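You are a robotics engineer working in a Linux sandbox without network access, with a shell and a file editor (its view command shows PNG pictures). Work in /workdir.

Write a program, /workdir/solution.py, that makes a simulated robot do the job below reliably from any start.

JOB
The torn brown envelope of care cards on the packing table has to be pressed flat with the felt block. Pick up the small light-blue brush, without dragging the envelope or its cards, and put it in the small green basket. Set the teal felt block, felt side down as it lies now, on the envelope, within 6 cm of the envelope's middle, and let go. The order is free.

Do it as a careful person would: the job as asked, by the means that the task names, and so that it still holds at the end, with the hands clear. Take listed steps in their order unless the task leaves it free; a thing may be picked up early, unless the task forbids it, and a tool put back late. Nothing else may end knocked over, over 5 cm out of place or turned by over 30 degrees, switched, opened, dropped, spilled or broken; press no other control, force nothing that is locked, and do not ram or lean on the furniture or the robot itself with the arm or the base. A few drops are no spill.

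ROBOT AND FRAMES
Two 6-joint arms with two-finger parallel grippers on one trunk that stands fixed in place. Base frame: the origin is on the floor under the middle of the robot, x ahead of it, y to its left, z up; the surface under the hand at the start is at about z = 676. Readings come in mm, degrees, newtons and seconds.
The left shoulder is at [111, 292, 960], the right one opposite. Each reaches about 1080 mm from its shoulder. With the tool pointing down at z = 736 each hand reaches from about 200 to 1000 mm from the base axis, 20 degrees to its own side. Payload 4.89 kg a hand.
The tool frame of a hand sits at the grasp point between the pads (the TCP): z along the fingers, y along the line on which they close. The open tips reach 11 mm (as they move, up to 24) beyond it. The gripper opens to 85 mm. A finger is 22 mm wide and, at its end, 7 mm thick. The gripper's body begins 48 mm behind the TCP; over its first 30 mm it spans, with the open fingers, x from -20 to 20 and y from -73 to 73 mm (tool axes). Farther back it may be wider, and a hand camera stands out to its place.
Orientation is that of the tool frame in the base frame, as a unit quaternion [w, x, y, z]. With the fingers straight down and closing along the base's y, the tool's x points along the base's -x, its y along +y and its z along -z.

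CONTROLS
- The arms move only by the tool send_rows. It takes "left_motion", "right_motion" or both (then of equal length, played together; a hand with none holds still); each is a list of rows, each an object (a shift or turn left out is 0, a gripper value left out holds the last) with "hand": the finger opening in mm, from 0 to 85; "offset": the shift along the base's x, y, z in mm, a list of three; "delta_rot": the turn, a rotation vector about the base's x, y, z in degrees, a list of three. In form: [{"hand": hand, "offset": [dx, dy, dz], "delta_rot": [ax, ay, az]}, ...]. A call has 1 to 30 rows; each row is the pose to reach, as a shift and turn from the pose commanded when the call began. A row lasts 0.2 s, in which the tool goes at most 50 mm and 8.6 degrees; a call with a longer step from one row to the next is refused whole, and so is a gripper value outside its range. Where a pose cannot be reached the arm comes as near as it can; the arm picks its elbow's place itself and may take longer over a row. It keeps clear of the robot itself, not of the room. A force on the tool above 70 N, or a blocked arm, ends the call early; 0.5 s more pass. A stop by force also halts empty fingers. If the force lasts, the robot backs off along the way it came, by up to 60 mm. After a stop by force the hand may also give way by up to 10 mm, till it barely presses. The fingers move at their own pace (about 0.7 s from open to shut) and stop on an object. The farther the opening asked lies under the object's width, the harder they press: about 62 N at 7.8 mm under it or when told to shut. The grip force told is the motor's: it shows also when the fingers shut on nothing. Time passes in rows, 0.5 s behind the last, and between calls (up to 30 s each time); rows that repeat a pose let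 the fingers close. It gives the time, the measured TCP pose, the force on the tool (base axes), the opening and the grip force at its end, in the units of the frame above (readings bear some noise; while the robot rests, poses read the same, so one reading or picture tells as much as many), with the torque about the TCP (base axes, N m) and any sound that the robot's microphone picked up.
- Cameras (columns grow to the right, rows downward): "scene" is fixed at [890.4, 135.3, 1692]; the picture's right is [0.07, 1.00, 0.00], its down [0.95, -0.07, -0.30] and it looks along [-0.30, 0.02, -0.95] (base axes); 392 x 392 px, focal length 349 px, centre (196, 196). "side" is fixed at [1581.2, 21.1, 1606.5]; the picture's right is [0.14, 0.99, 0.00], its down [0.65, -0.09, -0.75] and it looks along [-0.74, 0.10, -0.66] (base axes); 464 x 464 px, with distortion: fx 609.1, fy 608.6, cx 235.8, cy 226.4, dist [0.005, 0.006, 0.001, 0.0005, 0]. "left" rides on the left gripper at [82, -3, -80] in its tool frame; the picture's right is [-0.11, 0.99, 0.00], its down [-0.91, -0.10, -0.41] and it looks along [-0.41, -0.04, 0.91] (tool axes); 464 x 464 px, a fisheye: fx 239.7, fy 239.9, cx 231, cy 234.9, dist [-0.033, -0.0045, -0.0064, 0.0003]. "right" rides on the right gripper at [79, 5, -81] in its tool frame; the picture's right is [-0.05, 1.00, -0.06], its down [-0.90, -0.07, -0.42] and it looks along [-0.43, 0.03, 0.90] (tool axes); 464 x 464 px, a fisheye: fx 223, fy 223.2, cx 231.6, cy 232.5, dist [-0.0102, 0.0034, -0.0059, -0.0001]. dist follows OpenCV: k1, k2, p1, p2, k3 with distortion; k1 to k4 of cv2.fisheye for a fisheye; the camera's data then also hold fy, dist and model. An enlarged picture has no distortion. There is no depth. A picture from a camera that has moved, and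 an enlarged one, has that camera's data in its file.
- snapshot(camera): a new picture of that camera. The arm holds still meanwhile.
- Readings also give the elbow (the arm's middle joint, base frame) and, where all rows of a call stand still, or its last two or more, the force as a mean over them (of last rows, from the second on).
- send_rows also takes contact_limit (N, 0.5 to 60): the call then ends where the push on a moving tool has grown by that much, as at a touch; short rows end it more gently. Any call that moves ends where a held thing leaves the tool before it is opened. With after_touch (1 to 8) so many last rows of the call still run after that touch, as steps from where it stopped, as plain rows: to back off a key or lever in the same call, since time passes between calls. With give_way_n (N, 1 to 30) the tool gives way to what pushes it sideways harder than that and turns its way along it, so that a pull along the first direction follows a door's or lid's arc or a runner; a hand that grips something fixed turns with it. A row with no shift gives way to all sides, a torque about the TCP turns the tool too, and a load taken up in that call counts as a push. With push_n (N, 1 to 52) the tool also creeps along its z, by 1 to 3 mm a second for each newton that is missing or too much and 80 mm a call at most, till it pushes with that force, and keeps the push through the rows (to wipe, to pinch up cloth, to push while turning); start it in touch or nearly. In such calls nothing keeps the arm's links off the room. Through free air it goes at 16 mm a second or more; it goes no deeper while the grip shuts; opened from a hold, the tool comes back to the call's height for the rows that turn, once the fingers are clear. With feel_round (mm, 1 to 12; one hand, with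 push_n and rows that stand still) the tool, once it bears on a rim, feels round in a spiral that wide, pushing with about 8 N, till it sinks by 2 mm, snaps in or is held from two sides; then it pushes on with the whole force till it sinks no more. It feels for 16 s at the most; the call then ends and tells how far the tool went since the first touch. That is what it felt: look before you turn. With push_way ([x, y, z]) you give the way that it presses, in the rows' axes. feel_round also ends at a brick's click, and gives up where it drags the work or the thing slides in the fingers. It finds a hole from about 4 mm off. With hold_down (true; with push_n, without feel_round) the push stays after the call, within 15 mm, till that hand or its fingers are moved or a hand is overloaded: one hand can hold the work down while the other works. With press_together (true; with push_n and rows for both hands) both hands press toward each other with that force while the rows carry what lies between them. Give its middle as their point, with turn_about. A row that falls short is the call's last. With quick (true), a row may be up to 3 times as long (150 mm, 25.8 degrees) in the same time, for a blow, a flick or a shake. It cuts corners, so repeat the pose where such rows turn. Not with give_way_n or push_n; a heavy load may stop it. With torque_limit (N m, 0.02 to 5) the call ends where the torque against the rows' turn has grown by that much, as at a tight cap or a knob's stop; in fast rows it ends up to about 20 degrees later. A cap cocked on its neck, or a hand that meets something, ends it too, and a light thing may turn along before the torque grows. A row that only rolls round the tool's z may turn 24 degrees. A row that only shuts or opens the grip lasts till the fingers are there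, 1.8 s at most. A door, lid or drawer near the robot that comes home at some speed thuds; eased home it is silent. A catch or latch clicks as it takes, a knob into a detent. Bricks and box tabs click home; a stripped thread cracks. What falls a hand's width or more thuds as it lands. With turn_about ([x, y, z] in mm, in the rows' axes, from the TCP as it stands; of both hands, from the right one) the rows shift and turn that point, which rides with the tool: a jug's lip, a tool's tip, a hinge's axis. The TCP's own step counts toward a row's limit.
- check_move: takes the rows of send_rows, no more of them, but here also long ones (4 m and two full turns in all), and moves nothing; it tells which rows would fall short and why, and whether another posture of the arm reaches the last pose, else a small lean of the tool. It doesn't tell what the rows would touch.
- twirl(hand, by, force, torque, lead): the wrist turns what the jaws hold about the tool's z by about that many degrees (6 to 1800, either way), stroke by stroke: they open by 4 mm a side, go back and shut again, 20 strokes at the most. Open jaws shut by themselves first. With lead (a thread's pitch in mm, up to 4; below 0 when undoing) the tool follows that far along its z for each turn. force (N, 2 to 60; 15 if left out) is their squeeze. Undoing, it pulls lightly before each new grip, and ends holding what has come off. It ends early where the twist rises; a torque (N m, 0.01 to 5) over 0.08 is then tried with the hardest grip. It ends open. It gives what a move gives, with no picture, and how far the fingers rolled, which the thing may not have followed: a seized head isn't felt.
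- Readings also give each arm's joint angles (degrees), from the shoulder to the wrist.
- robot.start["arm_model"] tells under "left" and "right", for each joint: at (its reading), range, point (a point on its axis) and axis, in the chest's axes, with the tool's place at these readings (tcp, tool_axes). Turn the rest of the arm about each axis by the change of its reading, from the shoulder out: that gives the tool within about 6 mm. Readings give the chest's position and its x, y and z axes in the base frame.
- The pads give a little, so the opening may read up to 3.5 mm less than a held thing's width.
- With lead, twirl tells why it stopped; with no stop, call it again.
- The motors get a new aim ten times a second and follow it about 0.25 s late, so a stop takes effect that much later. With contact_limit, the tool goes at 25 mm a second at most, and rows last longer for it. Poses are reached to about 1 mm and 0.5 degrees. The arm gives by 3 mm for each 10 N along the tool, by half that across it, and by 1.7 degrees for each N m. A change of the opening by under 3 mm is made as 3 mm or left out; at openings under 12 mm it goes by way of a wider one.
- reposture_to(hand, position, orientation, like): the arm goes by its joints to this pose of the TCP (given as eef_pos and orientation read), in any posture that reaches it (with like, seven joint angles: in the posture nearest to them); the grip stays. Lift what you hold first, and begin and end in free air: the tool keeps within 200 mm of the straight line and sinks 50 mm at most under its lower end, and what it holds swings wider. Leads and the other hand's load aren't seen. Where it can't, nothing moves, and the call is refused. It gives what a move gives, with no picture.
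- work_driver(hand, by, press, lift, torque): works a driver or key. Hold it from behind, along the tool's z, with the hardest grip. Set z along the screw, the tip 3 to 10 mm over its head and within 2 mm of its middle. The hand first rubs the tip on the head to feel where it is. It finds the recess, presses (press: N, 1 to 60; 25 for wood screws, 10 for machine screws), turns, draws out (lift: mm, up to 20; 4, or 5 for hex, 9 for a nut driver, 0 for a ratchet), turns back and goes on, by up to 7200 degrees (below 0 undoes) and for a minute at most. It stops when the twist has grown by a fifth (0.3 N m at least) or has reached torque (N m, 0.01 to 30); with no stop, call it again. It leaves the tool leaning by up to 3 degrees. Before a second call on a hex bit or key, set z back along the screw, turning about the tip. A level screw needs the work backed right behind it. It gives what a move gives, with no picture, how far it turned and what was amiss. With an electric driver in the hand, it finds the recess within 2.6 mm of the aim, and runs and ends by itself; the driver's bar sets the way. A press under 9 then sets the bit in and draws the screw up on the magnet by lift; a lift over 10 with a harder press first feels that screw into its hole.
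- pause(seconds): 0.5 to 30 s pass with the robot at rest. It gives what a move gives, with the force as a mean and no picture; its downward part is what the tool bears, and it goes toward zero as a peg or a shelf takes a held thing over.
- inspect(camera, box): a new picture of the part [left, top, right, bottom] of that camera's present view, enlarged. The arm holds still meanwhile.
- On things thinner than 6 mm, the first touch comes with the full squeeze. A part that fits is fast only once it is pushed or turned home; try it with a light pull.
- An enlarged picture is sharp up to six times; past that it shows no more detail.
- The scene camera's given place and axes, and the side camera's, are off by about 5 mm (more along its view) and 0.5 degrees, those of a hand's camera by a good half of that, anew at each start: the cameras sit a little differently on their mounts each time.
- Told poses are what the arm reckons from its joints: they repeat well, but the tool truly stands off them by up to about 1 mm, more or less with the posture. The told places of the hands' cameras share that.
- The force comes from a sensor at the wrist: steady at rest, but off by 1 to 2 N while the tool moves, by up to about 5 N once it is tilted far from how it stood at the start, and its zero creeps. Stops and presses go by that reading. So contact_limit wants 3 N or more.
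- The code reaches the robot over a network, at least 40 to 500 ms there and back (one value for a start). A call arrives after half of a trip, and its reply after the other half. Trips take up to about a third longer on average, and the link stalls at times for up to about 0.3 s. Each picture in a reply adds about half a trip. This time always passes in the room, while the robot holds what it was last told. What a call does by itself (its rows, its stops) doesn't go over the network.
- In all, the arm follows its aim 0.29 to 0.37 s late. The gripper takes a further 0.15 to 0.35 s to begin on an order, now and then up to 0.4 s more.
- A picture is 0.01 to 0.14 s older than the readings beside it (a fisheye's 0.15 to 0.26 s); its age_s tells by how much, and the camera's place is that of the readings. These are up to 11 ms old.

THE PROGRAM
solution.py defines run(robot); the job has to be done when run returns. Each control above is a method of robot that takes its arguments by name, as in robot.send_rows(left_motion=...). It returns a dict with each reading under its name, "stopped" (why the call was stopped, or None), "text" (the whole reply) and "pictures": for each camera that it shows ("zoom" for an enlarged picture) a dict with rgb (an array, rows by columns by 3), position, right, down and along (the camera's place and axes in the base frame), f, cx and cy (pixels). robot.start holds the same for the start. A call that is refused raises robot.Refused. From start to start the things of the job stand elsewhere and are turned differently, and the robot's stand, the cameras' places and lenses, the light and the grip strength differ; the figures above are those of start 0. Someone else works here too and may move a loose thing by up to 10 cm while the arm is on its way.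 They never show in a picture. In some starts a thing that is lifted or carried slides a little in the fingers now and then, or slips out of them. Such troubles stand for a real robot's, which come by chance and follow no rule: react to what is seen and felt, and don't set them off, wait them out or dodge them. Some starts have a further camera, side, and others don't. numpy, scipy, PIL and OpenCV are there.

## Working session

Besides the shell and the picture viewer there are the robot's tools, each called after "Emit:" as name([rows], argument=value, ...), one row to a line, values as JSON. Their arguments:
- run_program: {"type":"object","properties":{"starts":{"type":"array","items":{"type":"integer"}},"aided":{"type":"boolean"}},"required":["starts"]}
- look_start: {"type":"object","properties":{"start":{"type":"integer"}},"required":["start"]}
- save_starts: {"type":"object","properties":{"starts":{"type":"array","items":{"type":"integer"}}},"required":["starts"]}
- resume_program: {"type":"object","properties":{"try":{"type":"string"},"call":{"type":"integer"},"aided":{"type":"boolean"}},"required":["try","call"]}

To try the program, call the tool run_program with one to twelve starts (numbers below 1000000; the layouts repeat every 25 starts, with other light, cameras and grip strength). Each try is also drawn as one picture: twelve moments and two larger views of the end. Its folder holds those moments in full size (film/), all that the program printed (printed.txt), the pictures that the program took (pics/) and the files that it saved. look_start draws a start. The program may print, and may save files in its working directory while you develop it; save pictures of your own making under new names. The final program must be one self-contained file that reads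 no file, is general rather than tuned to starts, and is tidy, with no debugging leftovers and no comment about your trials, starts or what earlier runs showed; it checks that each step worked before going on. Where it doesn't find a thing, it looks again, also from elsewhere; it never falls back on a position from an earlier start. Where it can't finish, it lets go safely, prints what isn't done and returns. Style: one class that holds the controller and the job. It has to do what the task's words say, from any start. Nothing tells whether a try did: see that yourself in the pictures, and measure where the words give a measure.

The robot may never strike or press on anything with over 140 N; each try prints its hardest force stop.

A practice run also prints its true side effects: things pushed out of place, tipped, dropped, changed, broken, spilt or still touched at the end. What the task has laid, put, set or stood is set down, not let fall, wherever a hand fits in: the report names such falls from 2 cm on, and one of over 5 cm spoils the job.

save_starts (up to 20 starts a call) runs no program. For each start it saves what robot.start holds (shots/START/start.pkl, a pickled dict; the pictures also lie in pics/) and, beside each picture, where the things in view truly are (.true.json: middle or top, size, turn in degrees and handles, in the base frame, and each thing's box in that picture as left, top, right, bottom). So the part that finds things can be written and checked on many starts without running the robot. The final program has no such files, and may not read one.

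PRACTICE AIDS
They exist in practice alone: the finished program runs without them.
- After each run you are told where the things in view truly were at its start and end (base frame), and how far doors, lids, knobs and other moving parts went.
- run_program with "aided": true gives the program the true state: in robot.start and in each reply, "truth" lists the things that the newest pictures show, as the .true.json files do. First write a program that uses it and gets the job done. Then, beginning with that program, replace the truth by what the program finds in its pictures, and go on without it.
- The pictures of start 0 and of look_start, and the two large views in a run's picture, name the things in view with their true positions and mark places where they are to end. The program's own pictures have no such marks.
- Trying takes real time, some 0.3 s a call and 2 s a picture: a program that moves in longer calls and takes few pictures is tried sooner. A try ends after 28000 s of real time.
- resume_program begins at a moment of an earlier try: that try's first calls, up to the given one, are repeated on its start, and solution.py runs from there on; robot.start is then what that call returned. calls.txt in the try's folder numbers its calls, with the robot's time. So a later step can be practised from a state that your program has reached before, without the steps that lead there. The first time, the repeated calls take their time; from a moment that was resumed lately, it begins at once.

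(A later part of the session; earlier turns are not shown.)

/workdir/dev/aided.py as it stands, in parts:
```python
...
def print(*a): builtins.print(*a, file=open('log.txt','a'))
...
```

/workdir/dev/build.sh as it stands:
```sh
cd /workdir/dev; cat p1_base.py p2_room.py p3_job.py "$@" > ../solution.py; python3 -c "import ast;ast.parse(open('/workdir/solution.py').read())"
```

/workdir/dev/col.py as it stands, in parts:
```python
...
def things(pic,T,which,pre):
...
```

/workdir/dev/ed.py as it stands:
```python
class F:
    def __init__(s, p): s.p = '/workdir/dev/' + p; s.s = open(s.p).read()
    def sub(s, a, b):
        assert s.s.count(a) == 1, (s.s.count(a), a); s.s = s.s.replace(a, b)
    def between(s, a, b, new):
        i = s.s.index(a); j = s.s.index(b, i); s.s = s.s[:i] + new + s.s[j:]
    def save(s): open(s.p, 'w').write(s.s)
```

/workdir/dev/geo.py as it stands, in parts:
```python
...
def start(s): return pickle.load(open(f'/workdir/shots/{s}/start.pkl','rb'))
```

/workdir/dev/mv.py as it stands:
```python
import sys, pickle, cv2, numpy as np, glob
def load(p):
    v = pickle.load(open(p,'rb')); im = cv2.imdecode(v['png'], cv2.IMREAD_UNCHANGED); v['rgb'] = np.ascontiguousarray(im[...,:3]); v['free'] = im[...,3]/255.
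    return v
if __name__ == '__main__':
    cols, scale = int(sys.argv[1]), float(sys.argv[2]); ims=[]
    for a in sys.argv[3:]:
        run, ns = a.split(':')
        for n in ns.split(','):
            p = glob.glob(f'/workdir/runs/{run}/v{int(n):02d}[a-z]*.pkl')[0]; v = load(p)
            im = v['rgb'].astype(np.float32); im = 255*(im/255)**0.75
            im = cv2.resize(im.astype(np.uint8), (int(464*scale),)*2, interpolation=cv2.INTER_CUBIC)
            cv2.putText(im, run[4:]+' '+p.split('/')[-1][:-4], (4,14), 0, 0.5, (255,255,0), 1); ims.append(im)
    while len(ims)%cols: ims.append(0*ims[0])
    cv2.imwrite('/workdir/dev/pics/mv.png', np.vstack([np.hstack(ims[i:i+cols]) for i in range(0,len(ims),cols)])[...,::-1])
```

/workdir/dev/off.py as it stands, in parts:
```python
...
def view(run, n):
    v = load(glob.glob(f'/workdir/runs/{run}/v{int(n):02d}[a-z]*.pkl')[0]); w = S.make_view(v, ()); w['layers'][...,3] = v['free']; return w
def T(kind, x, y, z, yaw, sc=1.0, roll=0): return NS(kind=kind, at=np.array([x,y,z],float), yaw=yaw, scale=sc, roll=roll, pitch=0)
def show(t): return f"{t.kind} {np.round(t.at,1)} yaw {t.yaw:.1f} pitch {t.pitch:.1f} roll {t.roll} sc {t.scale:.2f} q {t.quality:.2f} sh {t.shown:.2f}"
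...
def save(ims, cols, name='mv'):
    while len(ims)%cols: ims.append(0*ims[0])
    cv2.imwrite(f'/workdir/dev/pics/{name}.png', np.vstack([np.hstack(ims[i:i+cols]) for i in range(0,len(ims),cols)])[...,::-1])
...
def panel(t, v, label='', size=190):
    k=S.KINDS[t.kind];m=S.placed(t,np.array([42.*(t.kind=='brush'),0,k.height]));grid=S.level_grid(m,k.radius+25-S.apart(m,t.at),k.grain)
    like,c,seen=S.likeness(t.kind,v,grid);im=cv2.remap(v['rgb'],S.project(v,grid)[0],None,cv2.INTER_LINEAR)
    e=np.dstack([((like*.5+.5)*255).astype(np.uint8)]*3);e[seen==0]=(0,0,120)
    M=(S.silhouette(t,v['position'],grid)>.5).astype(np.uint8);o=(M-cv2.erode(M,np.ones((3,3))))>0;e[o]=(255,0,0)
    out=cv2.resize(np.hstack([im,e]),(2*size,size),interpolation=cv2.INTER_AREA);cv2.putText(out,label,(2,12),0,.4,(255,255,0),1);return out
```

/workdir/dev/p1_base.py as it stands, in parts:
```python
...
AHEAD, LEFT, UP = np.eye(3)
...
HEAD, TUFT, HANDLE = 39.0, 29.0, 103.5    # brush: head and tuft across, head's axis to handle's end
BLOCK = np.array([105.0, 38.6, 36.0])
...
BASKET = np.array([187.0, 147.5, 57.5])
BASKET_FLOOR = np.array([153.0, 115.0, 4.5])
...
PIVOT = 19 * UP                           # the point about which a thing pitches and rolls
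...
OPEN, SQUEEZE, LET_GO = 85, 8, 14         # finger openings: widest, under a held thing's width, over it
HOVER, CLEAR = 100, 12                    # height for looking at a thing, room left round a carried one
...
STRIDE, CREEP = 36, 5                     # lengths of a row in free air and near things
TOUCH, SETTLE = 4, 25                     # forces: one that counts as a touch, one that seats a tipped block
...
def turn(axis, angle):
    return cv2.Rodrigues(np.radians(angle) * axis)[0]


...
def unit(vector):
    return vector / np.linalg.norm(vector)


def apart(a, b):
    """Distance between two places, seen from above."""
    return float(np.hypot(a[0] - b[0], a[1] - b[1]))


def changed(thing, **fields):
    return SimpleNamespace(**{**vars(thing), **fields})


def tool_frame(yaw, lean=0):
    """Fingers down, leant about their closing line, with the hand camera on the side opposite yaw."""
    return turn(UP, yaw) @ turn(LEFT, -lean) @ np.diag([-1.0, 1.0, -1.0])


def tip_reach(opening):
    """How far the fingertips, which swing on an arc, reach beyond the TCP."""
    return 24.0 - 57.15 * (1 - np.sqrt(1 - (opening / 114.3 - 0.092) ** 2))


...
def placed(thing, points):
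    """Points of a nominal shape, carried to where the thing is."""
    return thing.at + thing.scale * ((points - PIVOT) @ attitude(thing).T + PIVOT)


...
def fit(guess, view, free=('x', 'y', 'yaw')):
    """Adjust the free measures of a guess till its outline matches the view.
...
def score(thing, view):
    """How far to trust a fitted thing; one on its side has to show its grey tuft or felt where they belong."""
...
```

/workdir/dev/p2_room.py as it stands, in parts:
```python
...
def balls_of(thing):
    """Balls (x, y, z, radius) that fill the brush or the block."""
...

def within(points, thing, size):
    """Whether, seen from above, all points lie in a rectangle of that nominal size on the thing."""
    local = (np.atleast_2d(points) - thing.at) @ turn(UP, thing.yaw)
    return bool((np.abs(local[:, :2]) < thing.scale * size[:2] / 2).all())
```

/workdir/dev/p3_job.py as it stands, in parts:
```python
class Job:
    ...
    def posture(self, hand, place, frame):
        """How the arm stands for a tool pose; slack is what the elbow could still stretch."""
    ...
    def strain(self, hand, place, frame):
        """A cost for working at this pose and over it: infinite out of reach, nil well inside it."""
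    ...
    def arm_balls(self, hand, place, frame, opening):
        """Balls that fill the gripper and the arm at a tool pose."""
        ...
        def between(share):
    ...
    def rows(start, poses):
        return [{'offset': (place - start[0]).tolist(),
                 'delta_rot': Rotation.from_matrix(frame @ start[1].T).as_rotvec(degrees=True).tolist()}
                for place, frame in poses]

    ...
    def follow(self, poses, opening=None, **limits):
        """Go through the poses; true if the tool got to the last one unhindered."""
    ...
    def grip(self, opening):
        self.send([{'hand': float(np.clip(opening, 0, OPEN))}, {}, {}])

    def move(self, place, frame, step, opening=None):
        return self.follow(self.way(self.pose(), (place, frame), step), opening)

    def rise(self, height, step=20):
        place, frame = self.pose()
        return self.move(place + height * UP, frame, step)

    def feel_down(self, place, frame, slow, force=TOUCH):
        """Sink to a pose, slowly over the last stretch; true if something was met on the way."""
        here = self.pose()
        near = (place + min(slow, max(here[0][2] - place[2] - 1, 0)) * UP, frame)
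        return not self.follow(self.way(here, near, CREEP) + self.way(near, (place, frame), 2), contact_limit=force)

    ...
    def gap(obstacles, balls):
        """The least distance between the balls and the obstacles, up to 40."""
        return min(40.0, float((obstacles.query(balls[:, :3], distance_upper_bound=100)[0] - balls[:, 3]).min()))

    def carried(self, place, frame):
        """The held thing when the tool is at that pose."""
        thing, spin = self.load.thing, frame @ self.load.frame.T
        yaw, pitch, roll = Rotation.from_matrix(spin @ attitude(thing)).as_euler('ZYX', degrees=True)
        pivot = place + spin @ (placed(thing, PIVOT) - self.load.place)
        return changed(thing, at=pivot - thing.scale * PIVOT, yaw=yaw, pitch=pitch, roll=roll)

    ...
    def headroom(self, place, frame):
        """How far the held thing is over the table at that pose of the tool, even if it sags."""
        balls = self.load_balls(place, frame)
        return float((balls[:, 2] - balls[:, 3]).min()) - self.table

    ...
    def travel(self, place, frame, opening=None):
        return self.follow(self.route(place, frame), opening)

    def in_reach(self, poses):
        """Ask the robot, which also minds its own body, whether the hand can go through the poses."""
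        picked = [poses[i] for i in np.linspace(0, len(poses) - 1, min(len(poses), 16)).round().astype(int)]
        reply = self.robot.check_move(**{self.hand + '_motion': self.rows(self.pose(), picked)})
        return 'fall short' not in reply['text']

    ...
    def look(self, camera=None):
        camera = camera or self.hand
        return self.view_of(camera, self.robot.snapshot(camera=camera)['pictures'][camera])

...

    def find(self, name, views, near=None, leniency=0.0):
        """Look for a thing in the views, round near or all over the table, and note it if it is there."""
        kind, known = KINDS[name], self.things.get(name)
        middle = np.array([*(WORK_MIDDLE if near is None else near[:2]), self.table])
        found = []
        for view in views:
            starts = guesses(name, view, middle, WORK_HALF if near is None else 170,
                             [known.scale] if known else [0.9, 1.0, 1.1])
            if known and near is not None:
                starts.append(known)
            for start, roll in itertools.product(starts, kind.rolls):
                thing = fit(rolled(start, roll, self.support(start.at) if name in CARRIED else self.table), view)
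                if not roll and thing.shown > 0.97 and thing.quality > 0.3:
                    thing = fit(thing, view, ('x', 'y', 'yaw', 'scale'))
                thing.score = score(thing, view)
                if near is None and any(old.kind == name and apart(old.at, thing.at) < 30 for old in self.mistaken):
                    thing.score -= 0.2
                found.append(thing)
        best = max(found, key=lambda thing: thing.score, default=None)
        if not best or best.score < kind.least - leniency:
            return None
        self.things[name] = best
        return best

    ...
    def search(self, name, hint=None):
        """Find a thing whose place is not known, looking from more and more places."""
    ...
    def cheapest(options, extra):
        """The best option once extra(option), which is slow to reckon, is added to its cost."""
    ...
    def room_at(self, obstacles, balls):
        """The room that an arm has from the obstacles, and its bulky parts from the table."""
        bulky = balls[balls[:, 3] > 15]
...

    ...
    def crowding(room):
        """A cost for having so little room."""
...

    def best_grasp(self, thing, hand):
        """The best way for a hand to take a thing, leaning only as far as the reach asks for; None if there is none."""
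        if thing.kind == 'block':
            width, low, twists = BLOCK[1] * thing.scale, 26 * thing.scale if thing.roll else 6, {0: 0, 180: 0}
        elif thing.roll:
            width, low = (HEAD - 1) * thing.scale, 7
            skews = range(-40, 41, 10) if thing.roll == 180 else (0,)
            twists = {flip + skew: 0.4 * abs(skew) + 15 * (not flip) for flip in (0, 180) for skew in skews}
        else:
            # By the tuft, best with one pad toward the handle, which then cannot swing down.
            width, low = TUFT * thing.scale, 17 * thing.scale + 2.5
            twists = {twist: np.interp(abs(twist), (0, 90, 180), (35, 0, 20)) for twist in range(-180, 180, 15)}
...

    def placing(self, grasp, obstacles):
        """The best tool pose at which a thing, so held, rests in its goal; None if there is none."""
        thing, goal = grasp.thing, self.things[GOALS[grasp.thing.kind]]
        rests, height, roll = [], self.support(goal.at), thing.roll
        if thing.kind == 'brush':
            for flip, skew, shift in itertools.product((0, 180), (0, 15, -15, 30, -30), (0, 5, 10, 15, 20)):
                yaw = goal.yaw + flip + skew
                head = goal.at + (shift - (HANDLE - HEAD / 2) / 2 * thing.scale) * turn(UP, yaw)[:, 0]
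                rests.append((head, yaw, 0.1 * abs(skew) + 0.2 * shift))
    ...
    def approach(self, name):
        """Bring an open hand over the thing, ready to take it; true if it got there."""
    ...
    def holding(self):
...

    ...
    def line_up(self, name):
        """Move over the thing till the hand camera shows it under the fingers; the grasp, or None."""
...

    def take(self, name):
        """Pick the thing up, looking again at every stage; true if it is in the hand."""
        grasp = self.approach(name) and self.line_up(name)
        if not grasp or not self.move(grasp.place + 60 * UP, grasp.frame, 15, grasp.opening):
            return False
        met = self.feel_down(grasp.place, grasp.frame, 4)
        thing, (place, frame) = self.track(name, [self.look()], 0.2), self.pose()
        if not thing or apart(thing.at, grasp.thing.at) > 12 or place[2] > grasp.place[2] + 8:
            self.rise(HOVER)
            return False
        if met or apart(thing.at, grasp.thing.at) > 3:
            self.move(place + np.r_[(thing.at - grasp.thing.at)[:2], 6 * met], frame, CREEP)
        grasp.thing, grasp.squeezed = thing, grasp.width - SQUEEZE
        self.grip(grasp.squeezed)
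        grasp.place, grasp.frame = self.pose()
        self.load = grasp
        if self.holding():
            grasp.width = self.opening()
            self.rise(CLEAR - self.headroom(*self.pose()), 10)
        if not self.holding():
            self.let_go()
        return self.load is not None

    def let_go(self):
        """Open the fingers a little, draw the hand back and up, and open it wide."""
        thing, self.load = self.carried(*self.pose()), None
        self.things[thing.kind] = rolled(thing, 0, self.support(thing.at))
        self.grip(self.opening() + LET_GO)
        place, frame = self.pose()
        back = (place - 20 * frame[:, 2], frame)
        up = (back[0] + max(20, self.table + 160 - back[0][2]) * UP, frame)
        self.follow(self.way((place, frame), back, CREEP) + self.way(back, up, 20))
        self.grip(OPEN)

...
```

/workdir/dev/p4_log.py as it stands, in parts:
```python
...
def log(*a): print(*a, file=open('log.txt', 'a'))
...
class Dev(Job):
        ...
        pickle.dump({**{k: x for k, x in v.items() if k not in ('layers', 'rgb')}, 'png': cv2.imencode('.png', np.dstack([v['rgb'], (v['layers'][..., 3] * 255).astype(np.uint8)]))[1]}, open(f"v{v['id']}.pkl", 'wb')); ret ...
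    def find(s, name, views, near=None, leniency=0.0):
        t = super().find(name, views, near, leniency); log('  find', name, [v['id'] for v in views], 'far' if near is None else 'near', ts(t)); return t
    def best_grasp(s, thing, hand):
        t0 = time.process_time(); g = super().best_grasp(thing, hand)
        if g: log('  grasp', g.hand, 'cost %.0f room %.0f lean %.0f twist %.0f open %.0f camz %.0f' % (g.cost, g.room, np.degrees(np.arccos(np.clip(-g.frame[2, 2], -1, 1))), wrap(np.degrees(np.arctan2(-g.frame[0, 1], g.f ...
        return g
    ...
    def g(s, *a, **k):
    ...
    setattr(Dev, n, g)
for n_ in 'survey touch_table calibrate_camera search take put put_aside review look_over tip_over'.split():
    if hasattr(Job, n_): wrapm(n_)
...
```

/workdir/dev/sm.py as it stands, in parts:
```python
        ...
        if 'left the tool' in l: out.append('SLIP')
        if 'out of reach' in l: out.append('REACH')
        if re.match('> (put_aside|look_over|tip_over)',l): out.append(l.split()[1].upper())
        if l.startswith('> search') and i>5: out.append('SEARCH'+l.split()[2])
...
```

View /workdir/dev/pics/mv.png

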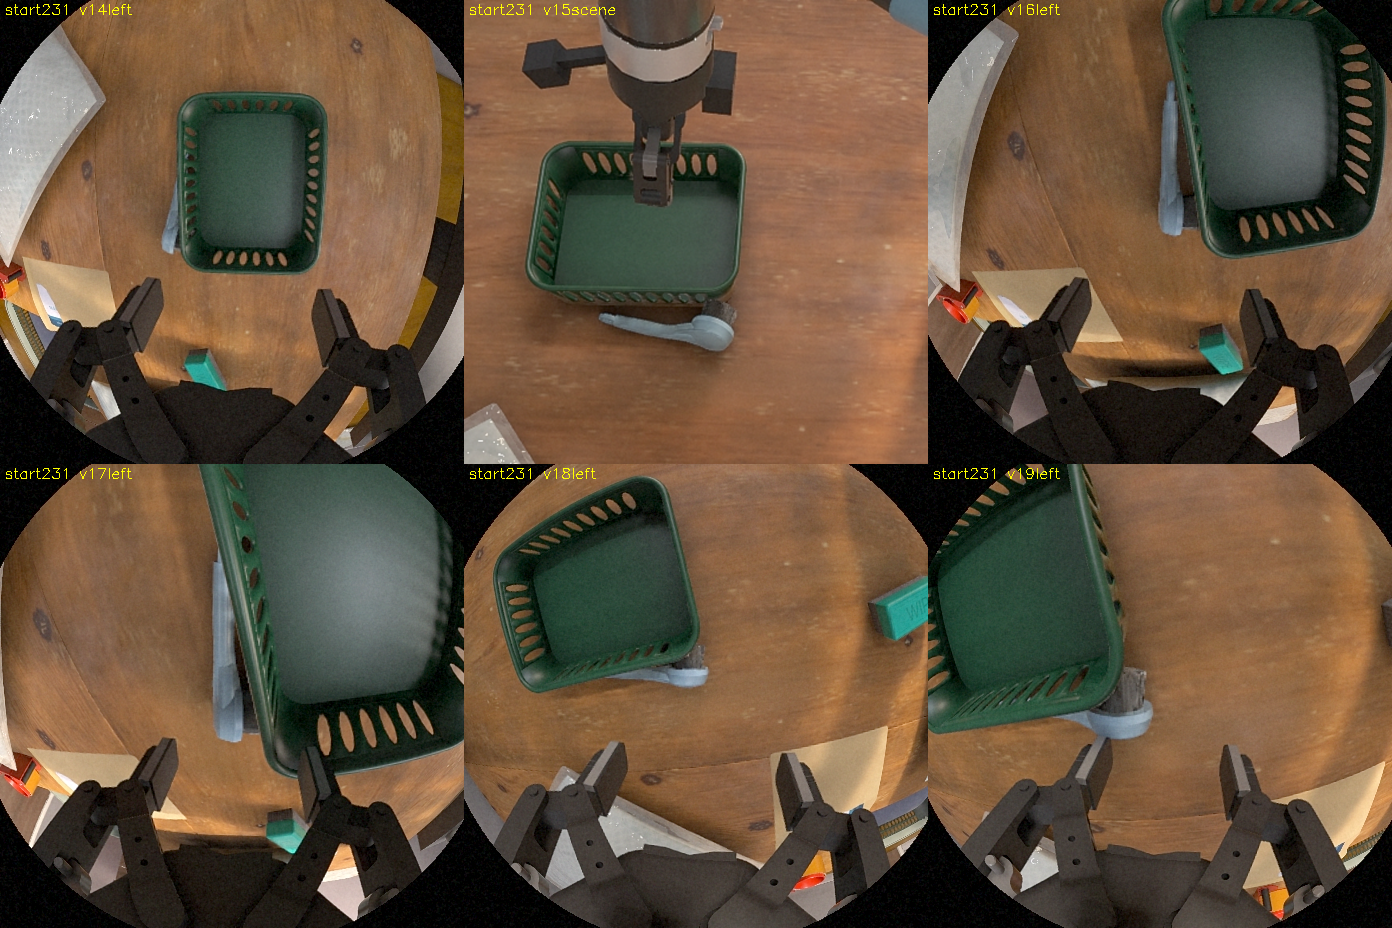

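```bash
cd /workdir; sed -n 18,34p runs/011_start238/calls.txt | cut -c1-400; sed -n 135,175p runs/011_start238/log.txt | cut -c1-160
```

```text
18 46.6 s send_rows
19 48.0 s send_rows
20 49.9 s send_rows
21 52.7 s send_rows
22 54.9 s send_rows
23 55.1 s snapshot
24 56.5 s inspect
25 56.7 s inspect
26 58.8 s check_move
27 62.3 s send_rows
28 62.4 s check_move
29 62.8 s check_move
30 69.6 s send_rows
31 70.7 s send_rows
32 70.9 s snapshot
33 74.2 s send_rows
34 78.1 s send_rows
    192.1 left 22 [564.8, -38.5, 985.3] w 85.1 0.0
< look_over 
  find block ['34left'] far None
> look_over [500.0, 300.0, 760.0]
    196.3 left 14 [574.3, 299.1, 986.8] w 85.1 0.0
< look_over 
  find block ['35left'] far None
> look_over [500.0, -300.0, 760.0]
    203.6 left 29 [528.5, -285.6, 961.5] w 85.1 0.0
< look_over 
  find block ['36left'] far None
> look_over [860.0, 0.0, 760.0]
    208.6 left 18 [861.5, 75.5, 985.5] w 85.1 0.1
< look_over 
  find block ['37left'] far None
> look_over [860.0, 300.0, 760.0]
    212.5 left 12 [823.4, 365.1, 985.9] w 85.1 0.2
< look_over 
  find block ['38left'] far None
> look_over [860.0, -300.0, 760.0]
    217.7 left 19 [479.6, 330.5, 1160.5] w 85.1 0.0
    222.7 right 21 [931.5, -337.0, 984.9] w 84.8 0.1
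< look_over 
  find block ['39right'] far None
  find block ['25scene', '26side', '27right', '28scene', '29side', '30left', '31right', '32scene', '33side', '34left', '35left', '36left', '37left', '38left', '
> take block
  grasp left cost 56 room 40 lean 30 twist 0 open 69 camz 110 0.1s
  grasp right cost 14 room 29 lean 5 twist -180 open 69 camz 79 0.1s
    232.5 right 17 [479.6, -330.5, 1159.8] w 84.8 0.0
> take block
  grasp left cost 56 room 40 lean 30 twist 0 open 69 camz 110 0.1s
  grasp right cost 14 room 29 lean 5 twist -180 open 69 camz 79 0.1s
> review
  find basket ['40scene'] near basket [520.3, -245.7, 760.1] yaw 83 roll 0 sc 1.05 q 0.96 sh 1.00
  find brush ['40scene'] near brush [528.1, -205.5, 764.9] yaw -100 roll -100 sc 1.05 q 0.80 sh 1.00
< review None
```

```bash
cd /workdir/dev; cat > t1.py <<'E'
from off import *
ims=[]
for n in (14,16,17,18,19):
    v=view('011_start231',n)
    t=S.changed(T('brush',628.2,-53.4,752.4,-98,1.05,100),pitch=8)
    f=S.fit(t,v); print(n,show(f),'score %.2f'%S.score(f,v)); ims.append(panel(f,v,str(n),230))
v=view('011_start238',20); t=S.changed(T('brush',524,-192,764.8,-99,1.05,-100),pitch=8)
f=S.fit(t,v); print(show(f),'score %.2f'%S.score(f,v)); ims.append(panel(f,v,'238',230))
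save(ims,3)
E
python3 t1.py
```

```text
14 brush [626.4 -54.8 752.4] yaw -97.0 pitch 8.0 roll 100 sc 1.05 q 0.40 sh 1.00 score 0.35
16 brush [627.8 -53.8 752.4] yaw -97.8 pitch 8.0 roll 100 sc 1.05 q 0.55 sh 1.00 score 0.50
17 brush [627.8 -55.3 752.4] yaw -98.6 pitch 8.0 roll 100 sc 1.05 q 0.57 sh 1.00 score 0.35
18 brush [626.9 -53.9 752.4] yaw -92.1 pitch 8.0 roll 100 sc 1.05 q 0.45 sh 1.00 score 0.15
19 brush [628.3 -53.3 752.4] yaw -98.1 pitch 8.0 roll 100 sc 1.05 q 0.30 sh 0.94 score 0.24
brush [ 525.9 -192.9  764.8] yaw -97.9 pitch 8.0 roll -100 sc 1.05 q 0.22 sh 1.00 score 0.17
```

View /workdir/dev/pics/mv.png

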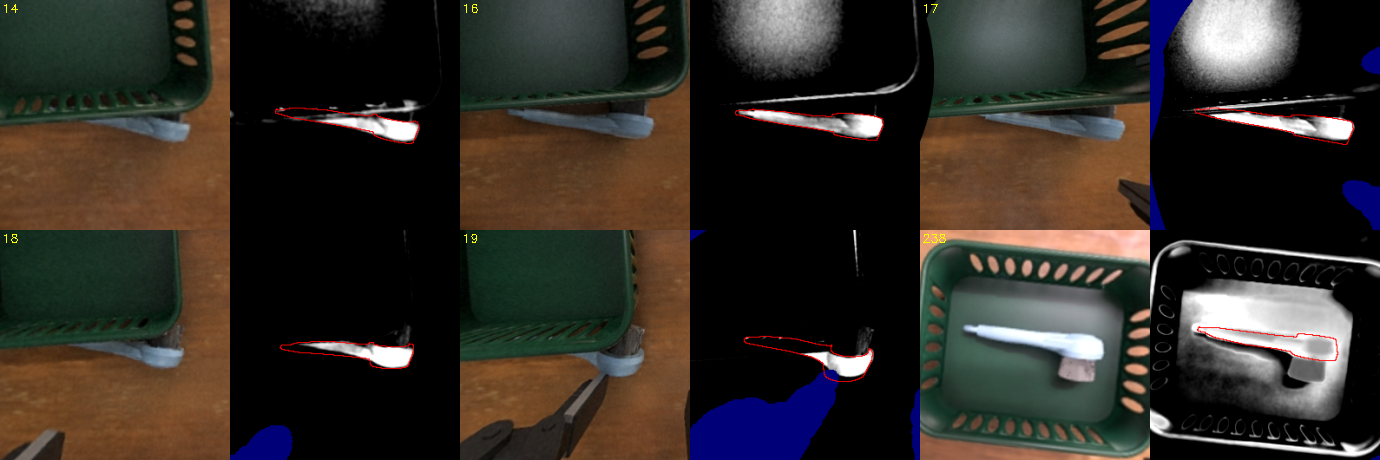

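```bash
cd /workdir/dev; cp p3_job.py p3_v2.py; cp p2_room.py p2_v2.py; cat > e1.py <<'E'
from ed import F
f=F('p2_room.py')
f.sub('''def within(points, thing, size):''','''def holds(thing):
    """Ways to close the fingers on a thing, each with a cost.

    low is the height of the pads' lowest corner, spare the opening over the width, twist the turn of
    the hand against the thing and cant its tilt to the side. One that isn't firm serves only to pull.
    """
    def hold(spot, width, low, twist, cost, cant=0, firm=True):
        return [SimpleNamespace(spot=placed(thing, np.array(spot)), width=width * thing.scale, low=low, spare=spare,
                                twist=twist, cant=cant, firm=firm, cost=cost + (30 - spare) / 2)
                for spare in ((30, 14) if firm else (14,))]

    if thing.kind == 'block':
        lows = {26 * thing.scale: 0} if thing.roll else {6: 0, 22: 25}
        found = [hold(PIVOT, BLOCK[1], low, flip, cost) for low, cost in lows.items() for flip in (0, 180)]
    elif thing.roll:
        skews = range(-40, 41, 10) if thing.roll == 180 else (0,)
        found = [hold(PIVOT, HEAD - 1, 7, flip + skew, 0.4 * abs(skew) + 15 * (not flip))
                 for flip in (0, 180) for skew in skews]
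        found += [hold((0, 0, 32), TUFT, 4, twist, 30) for twist in (90, -90) if thing.roll != 180]
        found += [hold((37, -5, 8.5), 12, 2, flip, 40 + 0.3 * abs(cant), cant, firm=False)
                  for flip in (0, 180) for cant in range(-30, 31, 10)]
    else:
        # By the tuft, best with one pad toward the handle, which then cannot swing down.
        found = [hold(PIVOT, TUFT, 17 * thing.scale + 2.5, twist, np.interp(abs(twist), (0, 90, 180), (35, 0, 20)))
                 for twist in range(-180, 180, 15)]
    return list(itertools.chain(*found))


def within(points, thing, size):''')
f.save()
f=F('p3_job.py')
f.between('''        if thing.kind == 'block':
            width, low, twists''','''    def placing(''','''        options, in_basket = [], within(thing.at, self.things['basket'], BASKET_FLOOR)
        for hold, lean in itertools.product(holds(thing), range(-50, 51, 5)):
            yaw = thing.yaw + hold.twist
            tilt = turn(turn(UP, yaw)[:, 0], hold.cant)
            frame, opening = tilt @ tool_frame(yaw, lean), hold.width + hold.spare
            tips = hold.spot + 8 * frame[:, 2]
            tips[2] = thing.at[2] + hold.low + np.abs(frame[2, :2]) @ [10, opening / 2 + 7]
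            place = tips - tip_reach(hold.width) * frame[:, 2]
            swing = abs(self.posture(hand, place, frame).roll - self.now[hand + '_joint angles'][6])
            cost = hold.cost + abs(lean) + 0.5 * max(lean, 0) + 0.03 * swing + self.strain(hand, place, frame)
            if hold.firm or not in_basket:
                options.append(SimpleNamespace(thing=thing, hand=hand, place=place, frame=frame, back=tilt @ UP,
                                               width=hold.width, opening=opening, firm=hold.firm, cost=cost))
        obstacles, onward = self.obstacles(hand, without=thing.kind), {}

        def extra(grasp):
            balls = self.arm_balls(hand, grasp.place, grasp.frame, grasp.opening)
            grasp.room = min(self.room_at(obstacles, balls + np.r_[far * grasp.back, 0]) for far in (0, 15, 30, 45))
            key = grasp.place.tobytes() + grasp.frame.tobytes()
            if grasp.firm and key not in onward:
                plan = self.placing(grasp, obstacles)
                onward[key] = plan.cost if plan else np.inf
            return self.crowding(grasp.room) + onward.get(key, 0)

        return self.cheapest(options, extra)

''')
f.between('''    def take(self, name):''','''    def let_go(self):''','''    def close_on(self, grasp):
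        """Sink round the thing and, if it is still there, shut the fingers; true if they were shut."""
        name = grasp.thing.kind
        if not self.move(grasp.place + 60 * grasp.back, grasp.frame, 15, grasp.opening):
            return False
        met = self.feel_down(grasp.place, grasp.frame, 4)
        thing = self.find(name, [self.look()], grasp.thing.at, 0.2, rolls=[grasp.thing.roll])
        place, frame = self.pose()
        if not thing or apart(thing.at, grasp.thing.at) > 12 or place[2] > grasp.place[2] + 8:
            self.move(place + HOVER * grasp.back, frame, 20)
            self.search(name, self.things[name].at)
            return False
        if met or apart(thing.at, grasp.thing.at) > 3:
            self.move(place + np.r_[(thing.at - grasp.thing.at)[:2], 6 * (met and grasp.firm)], frame, CREEP)
        grasp.thing, grasp.squeezed = thing, grasp.width - SQUEEZE
        self.grip(grasp.squeezed)
        grasp.place, grasp.frame = self.pose()
        self.load = grasp
        return True

    def pull_clear(self):
        """Draw the held thing away from what is next to it, so that the hand can get round it."""
        (place, frame), balls = self.pose(), balls_of(self.load.thing)
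        obstacles = self.obstacles(self.hand, without=self.load.thing.kind)

        def merit(way):
            rooms = [self.gap(obstacles, balls + np.r_[share * way, 0]) for share in (0.1, 0.3, 0.6, 1)]
            return sum(rooms) - self.strain(self.hand, place + way, frame)

        way = max((70 * turn(UP, heading)[:, 0] + 4 * UP for heading in range(0, 360, 20)), key=merit)
        self.follow(self.way((place, frame), (place + way, frame), CREEP), contact_limit=2 * TOUCH)

    def take(self, name):
        """Pick the thing up, looking again at every stage; true if it is in the hand."""
        grasp = self.approach(name) and self.line_up(name)
        if not grasp or not self.close_on(grasp):
            return False
        if self.holding() and grasp.firm:
            grasp.width = self.opening()
            self.rise(CLEAR - self.headroom(*self.pose()), 10)
            if self.holding():
                return True
        elif not grasp.firm:
            self.pull_clear()
        self.let_go()
        self.search(name, self.things[name].at)
        return False

''')
f.sub('def find(self, name, views, near=None, leniency=0.0):','def find(self, name, views, near=None, leniency=0.0, rolls=None):')
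f.sub('itertools.product(starts, kind.rolls)','itertools.product(starts, rolls or kind.rolls)')
f.save()
f=F('p4_log.py')
f.sub('''    def find(s, name, views, near=None, leniency=0.0):
        t = super().find(name, views, near, leniency);''','''    def in_reach(s, poses):
        ok = super().in_reach(poses)
        if not ok:
            picked = [poses[i] for i in np.linspace(0, len(poses) - 1, min(len(poses), 16)).round().astype(int)]
            log('  NOREACH', s.hand, len(poses), s.now[s.hand + '_joint angles'], [round(s.posture(s.hand, *p).roll) for p in picked], s.robot.check_move(**{s.hand + '_motion': s.rows(s.pose(), picked)})['text'][:900])
        return ok
    def find(s, name, views, near=None, leniency=0.0, rolls=None):
        t = super().find(name, views, near, leniency, rolls);''')
f.sub("'%.1fs' % (time.process_time() - t0))","'%.1fs' % (time.process_time() - t0), '' if g.firm else 'PULL')")
f.sub('look_over tip_over','look_over pull_clear')
f.save()
f=F('sm.py'); f.sub('tip_over','pull_clear'); f.sub("        if 'out of reach' in l","        if 'NOREACH' in l: out.append('NOREACH')\n        if 'out of reach' in l"); f.save()
E
python3 e1.py
cat > p6_sab.py <<'E'


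# ======== stress test (not part of the final program): drop things right beside the basket
class Sab(Dev):
    def __init__(s, robot):
        super().__init__(robot)
        s.rng = np.random.default_rng(int(robot.start['pictures']['scene']['rgb'].sum()) % 100000)
        s.drops = {'brush': 2, 'block': 1}
    def put(s, name):
        if not s.drops[name]: return super().put(name)
        s.drops[name] -= 1
        b = s.things['basket']; place, frame = s.pose(); t = s.carried(place, frame); opts = []
        for k in range(4):
            n = turn(UP, b.yaw + 90 * k)[:, 0]; half = BASKET[k % 2] / 2 * b.scale
            mid = b.at + (half + s.rng.uniform(12, 26)) * n + s.rng.uniform(-20, 20) * np.cross(UP, n)
            for flip in (90, -90):
                yaw = b.yaw + 90 * k + flip + s.rng.uniform(-12, 12); spin = turn(UP, yaw - t.yaw)
                at = mid - (35 if name == 'brush' else 0) * turn(UP, yaw)[:, 0]; at[2] = s.table + 85
                pose = (at + spin @ (place - t.at), spin @ frame)
                opts.append((s.strain(s.hand, *pose) - 100 * n @ unit(s.things['envelope'].at + 100 * LEFT - b.at) + s.rng.uniform(0, 20), pose))
        pose = min(opts, key=lambda o: o[0])[1]
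        s.travel(pose[0] + 50 * UP, pose[1]); s.move(*pose, 15); log('SAB drop beside'); s.grip(s.load.width + 10); s.grip(s.load.squeezed); return False
def run(robot): Sab(robot).run()
E
sh build.sh p4_log.py p6_sab.py
```

```text
(no output)
```

Emit:
run_program(starts=[231,238,203,205,215,227])

```text
start 231: the program ran to its end; ended at 252 s after 124 calls; force stops 0; side effects: brush was dropped, not set down; small blue brush was let fall 5 cm into its place; picture: runs/012_start231/film.png
truly, at the start (base frame, mm): small blue brush middle [921.0, 74.0, 772.0], turned 23.0 degrees; small green basket top [544.0, -131.0, 758.0], turned 93.0 degrees; teal felt block middle [584.0, 200.0, 772.0], turned 111.0 degrees; torn brown envelope middle [864.0, 125.0, 755.0]; small green basket middle [544.0, -131.0, 782.0], turned 93.0 degrees; bare quilted pillow middle [659.0, 533.0, 804.0]
truly, at the end (base frame, mm): small blue brush middle [652.0, -90.0, 771.0], turned -81.0 degrees; small green basket top [544.0, -131.0, 758.0], turned 93.0 degrees; teal felt block middle [876.0, 132.0, 776.0], turned 64.0 degrees; torn brown envelope middle [864.0, 125.0, 754.0]; small green basket middle [544.0, -131.0, 782.0], turned 93.0 degrees; bare quilted pillow middle [659.0, 533.0, 804.0]
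truly, parts that move: tape roller turns from 0 (shut) to 360 (open) degrees: 0 at the start, 0 to 0 on the way, 0 at the end; tape drum turns from 0 (shut) to 360 (open) degrees: 0 at the start, 0 to 0 on the way, 0 at the end
Not done: the brush in the basket.
Done: the felt block on the envelope.

start 238: the program ran to its end; ended at 218 s after 97 calls; force stops 0; side effects: none; picture: runs/012_start238/film.png
truly, at the start (base frame, mm): small blue brush middle [926.0, -96.0, 779.0], turned 13.0 degrees; small green basket top [518.0, -237.0, 765.0], turned 83.0 degrees; teal felt block middle [386.0, 204.0, 779.0], turned -172.0 degrees; torn brown envelope middle [879.0, -35.0, 762.0]; small green basket middle [518.0, -237.0, 790.0], turned 83.0 degrees; bare quilted pillow middle [743.0, 405.0, 812.0]
truly, at the end (base frame, mm): small blue brush middle [515.0, -244.0, 778.0], turned -95.0 degrees; small green basket top [516.0, -237.0, 765.0], turned 84.0 degrees; teal felt block middle [885.0, -31.0, 783.0], turned -36.0 degrees; torn brown envelope middle [879.0, -35.0, 762.0]; small green basket middle [516.0, -237.0, 790.0], turned 84.0 degrees; bare quilted pillow middle [743.0, 405.0, 812.0]
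truly, parts that move: tape roller turns from 0 (shut) to 360 (open) degrees: 0 at the start, 0 to 0 on the way, 0 at the end; tape drum turns from 0 (shut) to 360 (open) degrees: 0 at the start, 0 to 0 on the way, 0 at the end
Done: the brush in the basket.
Done: the felt block on the envelope.

start 203: the program ran to its end; ended at 273 s after 119 calls; force stops 0; side effects: basket was pushed out of place; picture: runs/012_start203/film.png
truly, at the start (base frame, mm): small blue brush middle [1049.0, 39.0, 695.0], turned 17.0 degrees; small green basket top [694.0, -112.0, 684.0], turned 87.0 degrees; teal felt block middle [594.0, 102.0, 696.0], turned 93.0 degrees; torn brown envelope middle [1003.0, 90.0, 681.0]; bare quilted pillow middle [854.0, 474.0, 725.0]; small green basket middle [694.0, -112.0, 706.0], turned 87.0 degrees
truly, at the end (base frame, mm): small blue brush middle [1004.0, -3.0, 700.0], turned -47.0 degrees; small green basket top [1003.0, 3.0, 685.0], turned 101.0 degrees; teal felt block middle [1003.0, 105.0, 699.0], turned 11.0 degrees; torn brown envelope middle [1003.0, 90.0, 680.0]; lint roller middle [473.0, -562.0, 704.0], turned 70.0 degrees
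truly, parts that move: tape roller turns from 0 (shut) to 360 (open) degrees: -0 at the start, -0 to -0 on the way, -0 at the end; tape drum turns from 0 (shut) to 360 (open) degrees: -0 at the start, -0 to -0 on the way, -0 at the end
Done: the brush in the basket.
Done: the felt block on the envelope.

start 205: the program ran to its end; ended at 216 s after 97 calls; force stops 0; side effects: none; picture: runs/012_start205/film.png
truly, at the start (base frame, mm): small blue brush middle [968.0, -70.0, 719.0], turned 19.0 degrees; small green basket top [602.0, -237.0, 705.0], turned 89.0 degrees; teal felt block middle [755.0, 73.0, 719.0], turned -44.0 degrees; torn brown envelope middle [919.0, -18.0, 702.0]; small green basket middle [602.0, -237.0, 729.0], turned 89.0 degrees; bare quilted pillow middle [754.0, 378.0, 748.0]
truly, at the end (base frame, mm): small blue brush middle [597.0, -228.0, 723.0], turned 121.0 degrees; small green basket top [600.0, -236.0, 705.0], turned 90.0 degrees; teal felt block middle [924.0, -22.0, 722.0], turned -135.0 degrees; torn brown envelope middle [919.0, -18.0, 702.0]; small green basket middle [600.0, -236.0, 729.0], turned 90.0 degrees; bare quilted pillow middle [754.0, 378.0, 748.0]
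truly, parts that move: tape roller turns from 0 (shut) to 360 (open) degrees: 0 at the start, 0 to 0 on the way, 0 at the end; tape drum turns from 0 (shut) to 360 (open) degrees: 0 at the start, 0 to 0 on the way, 0 at the end
Done: the brush in the basket.
Done: the felt block on the envelope.

start 215: the program ran to its end; ended at 352 s after 165 calls; force stops 0; side effects: basket was pushed out of place; teal felt block was let fall 4 cm into its place; picture: runs/012_start215/film.png
truly, at the start (base frame, mm): small blue brush middle [1031.0, -50.0, 776.0], turned 17.0 degrees; small green basket top [631.0, -221.0, 763.0], turned 88.0 degrees; teal felt block middle [536.0, 120.0, 777.0], turned 174.0 degrees; torn brown envelope middle [980.0, 7.0, 759.0]; small green basket middle [631.0, -221.0, 788.0], turned 88.0 degrees; bare quilted pillow middle [810.0, 440.0, 810.0]
truly, at the end (base frame, mm): small blue brush middle [940.0, 83.0, 783.0], turned -130.0 degrees; small green basket top [975.0, 59.0, 766.0], turned 43.0 degrees; teal felt block middle [1068.0, -53.0, 779.0], turned 168.0 degrees; torn brown envelope middle [978.0, 4.0, 759.0]
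truly, parts that move: tape roller turns from 0 (shut) to 360 (open) degrees: 0 at the start, 0 to 0 on the way, 0 at the end; tape drum turns from 0 (shut) to 360 (open) degrees: 0 at the start, 0 to 0 on the way, 0 at the end
Trouble with the block: the block is out of reach
Trouble with the block: the block is out of reach
Done: the brush in the basket.
Not done: the felt block on the envelope.

start 227: the program ran to its end; ended at 291 s after 129 calls; force stops 0; side effects: basket was pushed out of place; picture: runs/012_start227/film.png
truly, at the start (base frame, mm): small blue brush middle [954.0, 106.0, 714.0], turned 23.0 degrees; small green basket top [603.0, -85.0, 701.0], turned 93.0 degrees; teal felt block middle [450.0, 72.0, 713.0], turned 0.0 degrees; torn brown envelope middle [902.0, 154.0, 698.0]; small green basket middle [603.0, -85.0, 724.0], turned 93.0 degrees; bare quilted pillow middle [710.0, 533.0, 744.0]
truly, at the end (base frame, mm): small blue brush middle [931.0, 56.0, 714.0], turned -86.0 degrees; small green basket top [927.0, 62.0, 702.0], turned 93.0 degrees; teal felt block middle [907.0, 165.0, 715.0], turned 3.0 degrees; torn brown envelope middle [901.0, 154.0, 697.0]; lint roller middle [467.0, -481.0, 722.0], turned 72.0 degrees
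truly, parts that move: tape roller turns from 0 (shut) to 360 (open) degrees: -0 at the start, -0 to -0 on the way, 0 at the end; tape drum turns from 0 (shut) to 360 (open) degrees: -0 at the start, -0 to -0 on the way, 0 at the end
Done: the brush in the basket.
Done: the felt block on the envelope.
```

```bash
cd /workdir/dev; python3 sm.py 012; for s in 203 227; do echo == $s; awk '/SAB drop/{n++} n>=3' ../runs/012_start$s/log.txt | cut -c1-150 | sed -n 6,45p; done
```

```text
203  cal0.59 [l c61 r40 L35 T135] *dropbeside br-100 br-100 br-100 [l c23 r29 L0 T0] *dropbeside [l c4 r40 L0 T90] low0.1 [l c32 r40 L25 T0] *dropbeside [l c139 r-3 L35 T-180] low1.4 LOOK_OVER LOOK_OVER SEARCHbasket LOOK_OVER SEARCHbrush LOOK_OVER qb 0.44
205  cal0.65 [r c29 r26 L10 T-150] *dropbeside br100 br180 br180 [r c6 r11 L0 T180] *dropbeside [r c6 r12 L0 T90] low0.5 SEARCHbrush [r c20 r23 L15 T-180] SLIP *dropbeside [r c22 r40 L15 T-180] low0.9 qb 0.68
215  cal0.66 [r c52 r29 L30 T-150] *dropbeside br100 br100 br100 [r c2 r40 L0 T-180] *dropbeside [r c23 r4 L0 T120] low-0.3 [r c41 r40 L35 T-180] *dropbeside SEARCHblock LOOK_OVER TAKEFAIL SEARCHblock bl-90 TAKEFAIL [r c147 r-6 L30 T-180] low0.8 SEARCHblock bl-90 bl90 bl90 [r c59 r40 L30 T180] LOOK_OVER SEARCHbasket LOOK_OVER LOOK_OVER LOOK_OVER LOOK_OVER LOOK_OVER SEARCHbrush LOOK_OVER qb 0.64
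227  cal0.79 [l c19 r40 L10 T90] *dropbeside [l c19 r4 L0 T90] *dropbeside br-100 br-100 br-100 [l c25 r16 L0 T0] low0.4 br-100 [l c0 r40 L0 T0] *dropbeside br-100 br-100 SEARCHblock TAKEFAIL br-100 [l c91 r-4 L0 T-180] low2.2 LOOK_OVER LOOK_OVER SEARCHbasket LOOK_OVER SEARCHbrush LOOK_OVER br-100 qb 0.68
231  cal0.8 [l c14 r40 L5 T90] *dropbeside SEARCHbrush TAKEFAIL SEARCHbrush TAKEFAIL SEARCHbrush TAKEFAIL SEARCHbrush TAKEFAIL SEARCHbrush TAKEFAIL SEARCHbrush TAKEFAIL SEARCHbrush TAKEFAIL [l c0 r40 L0 T0] SLIP *dropbeside [l c1 r40 L0 T0] low5.9 qb 0.53
238  cal0.75 [r c11 r40 L0 T-90] *dropbeside [r c8 r35 L0 T-90] *dropbeside br-100 NOREACH br-100 br-100 [l c19 r14 L0 T0] low0.0 br-100 [l c21 r40 L15 T0] *dropbeside [l c105 r-0 L10 T0] low0.7 br-100 qb 0.66
== 203
    181.8 left 3 [730.6, -0.2, 838.8] w 84.7 0.0
  find basket ['21left'] near basket [691.7, -113.3, 679.2] yaw 87 roll 0 sc 0.95 q 0.88 sh 0.94
  find brush ['21left'] near brush [674.8, -84.3, 683.5] yaw -61 roll 0 sc 0.91 q 0.76 sh 1.00
  find block ['21left'] near block [716.3, 3.4, 679.2] yaw -0 roll 0 sc 0.96 q 0.94 sh 1.00
> take block
  grasp left cost 142 room -6 lean 25 twist 0 open 67 camz 106 0.8s 
  grasp right cost 206 room -4 lean 45 twist -180 open 67 camz 116 0.7s 
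    187.4 left 8 [722.1, 2.7, 810.2] w 84.7 0.0
  find basket ['22left'] near basket [691.5, -114.6, 679.2] yaw 87 roll 0 sc 0.95 q 0.85 sh 0.87
  find brush ['22left'] near brush [675.1, -85.3, 683.5] yaw -62 roll 0 sc 0.90 q 0.77 sh 1.00
  find block ['22left'] near block [716.6, 3.4, 679.2] yaw 0 roll 0 sc 0.96 q 0.95 sh 1.00
  grasp left cost 152 room -6 lean 25 twist 180 open 67 camz 106 0.8s 
    196.8 left 30 [710.8, 3.5, 809.8] w 84.7 0.0
  find basket ['23left'] near None
  find brush ['23left'] near brush [677.0, -87.0, 683.5] yaw -63 roll 0 sc 0.90 q 0.84 sh 0.58
  find block ['23left'] near block [719.0, 1.8, 679.2] yaw -0 roll 0 sc 0.96 q 0.94 sh 1.00
  grasp left cost 139 room -3 lean 35 twist -180 open 67 camz 110 0.8s 
    201.1 left 5 [710.2, 1.7, 785.4] w 66.6 0.0
    204.9 left 15 [710.9, 1.7, 725.2] w 66.6 0.0
  find block ['24left'] near block [718.0, 2.2, 679.2] yaw -0 roll 0 sc 0.96 q 0.93 sh 0.99
    211.6 left 3 [710.6, 1.8, 725.9] w 40.1 44.1
    213.8 left 7 [710.6, 2.3, 764.0] w 38.8 40.2
< take True
> put block
    218.7 left 20 [996.0, 94.9, 766.8] w 38.8 40.0
  held 25left pitch -0 -> -0 dyaw 0
  find envelope ['25left'] near envelope [1019.2, 94.1, 679.2] yaw -4 roll 0 sc 0.94 q 0.53 sh 0.61
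    220.8 left 4 [1002.6, 95.6, 766.4] w 38.8 40.3
    224.9 left 20 [1002.5, 94.5, 728.8] w 39.1 42.0 stopped in row 17 (left hand): touch
  lowered True high by 1.4
< put True
    226.9 left 3 [1002.3, 95.6, 727.6] w 53.0 0.0
    230.3 left 13 [990.7, 93.4, 839.5] w 53.0 0.1
    232.6 left 3 [990.7, 93.4, 839.5] w 85.3 0.0
  find envelope ['26left'] near None
  find block ['26left'] near block [1003.6, 105.4, 680.7] yaw 11 roll 0 sc 0.95 q 0.88 sh 1.00
> review
    239.8 left 29 [480.5, 330.3, 1079.6] w 85.3 0.0
  find envelope ['27scene'] near None
> look_over [1019.0, 94.0, 679.0]
== 227
    189.4 left 3 [586.8, 23.1, 856.1] w 85.2 0.0
  find basket ['21left'] near basket [604.7, -85.0, 696.1] yaw 93 roll 0 sc 0.98 q 0.88 sh 0.89
  find brush ['21left'] near brush [607.1, -49.5, 700.5] yaw -90 roll -100 sc 1.01 q 0.77 sh 1.00
  find block ['21left'] near block [590.4, 29.4, 696.1] yaw -8 roll 0 sc 0.94 q 0.94 sh 1.00
> take block
  grasp left cost 88 room -3 lean 5 twist 0 open 66 camz 89 1.2s 
  grasp right cost 117 room -3 lean 35 twist 0 open 66 camz 119 1.0s 
    196.1 left 9 [592.4, 29.3, 824.9] w 85.2 0.2
  find basket ['22left'] near basket [604.8, -85.2, 696.1] yaw 92 roll 0 sc 0.98 q 0.87 sh 0.78
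  find brush ['22left'] near brush [606.4, -49.6, 700.5] yaw -89 roll -100 sc 1.01 q 0.77 sh 0.99
  find block ['22left'] near block [588.8, 29.3, 696.1] yaw -8 roll 0 sc 0.96 q 0.89 sh 1.00
  grasp left cost 94 room -4 lean 0 twist 0 open 67 camz 83 1.2s 
    201.0 left 6 [588.6, 29.4, 785.0] w 67.3 0.0
    202.8 left 15 [588.7, 29.4, 768.6] w 67.3 0.1 stopped in row 6 (left hand): touch
  find block ['23left'] near block [590.2, 28.6, 696.1] yaw 172 roll 0 sc 0.95 q 0.88 sh 1.00
    205.9 left 9 [588.2, 29.4, 868.5] w 67.3 0.0
> search block [590.0, 29.0, 696.0]
  find block ['24scene', '25side'] far block [590.0, 28.4, 696.1] yaw 172 roll 0 sc 0.95 q 0.91 sh 0.64
< search None
< take False
> take block
  grasp left cost 88 room -4 lean 0 twist -180 open 66 camz 83 1.2s 
  grasp right cost 122 room -3 lean 35 twist -180 open 66 camz 119 1.0s 
    212.5 left 9 [590.2, 28.7, 824.6] w 85.2 0.1
  find basket ['26left'] near basket [604.7, -85.6, 696.1] yaw 92 roll 0 sc 0.98 q 0.87 sh 0.79
  find brush ['26left'] near brush [606.7, -49.8, 700.5] yaw -90 roll -100 sc 1.01 q 0.78 sh 1.00
  find block ['26left'] near block [589.9, 28.7, 696.1] yaw 172 roll 0 sc 0.96 q 0.89 sh 1.00
  grasp left cost 91 room -4 lean 0 twist -180 open 67 camz 83 1.2s 
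    217.4 left 6 [589.6, 28.1, 784.4] w 67.3 0.1
    221.3 left 15 [590.4, 29.3, 725.6] w 67.3 0.2
  find block ['27left'] near block [589.0, 29.3, 696.1] yaw 172 roll 0 sc 0.93 q 0.90 sh 0.98
    227.9 left 3 [590.4, 28.7, 727.7] w 42.5 30.5
    230.2 left 7 [590.1, 29.4, 762.7] w 40.0 30.2
< take True
> put block
    235.8 left 23 [901.4, 157.5, 768.5] w 40.0 29.7
  held 28left pitch 0 -> 0 dyaw 0
  find envelope ['28left'] near envelope [918.7, 155.1, 696.1] yaw 4 roll 0 sc 0.96 q 0.59 sh 0.60
    237.8 left 4 [910.1, 158.0, 767.3] w 40.0 29.7
    240.9 left 20 [910.4, 156.9, 741.0] w 40.0 30.1 stopped in row 12 (left hand): touch
```

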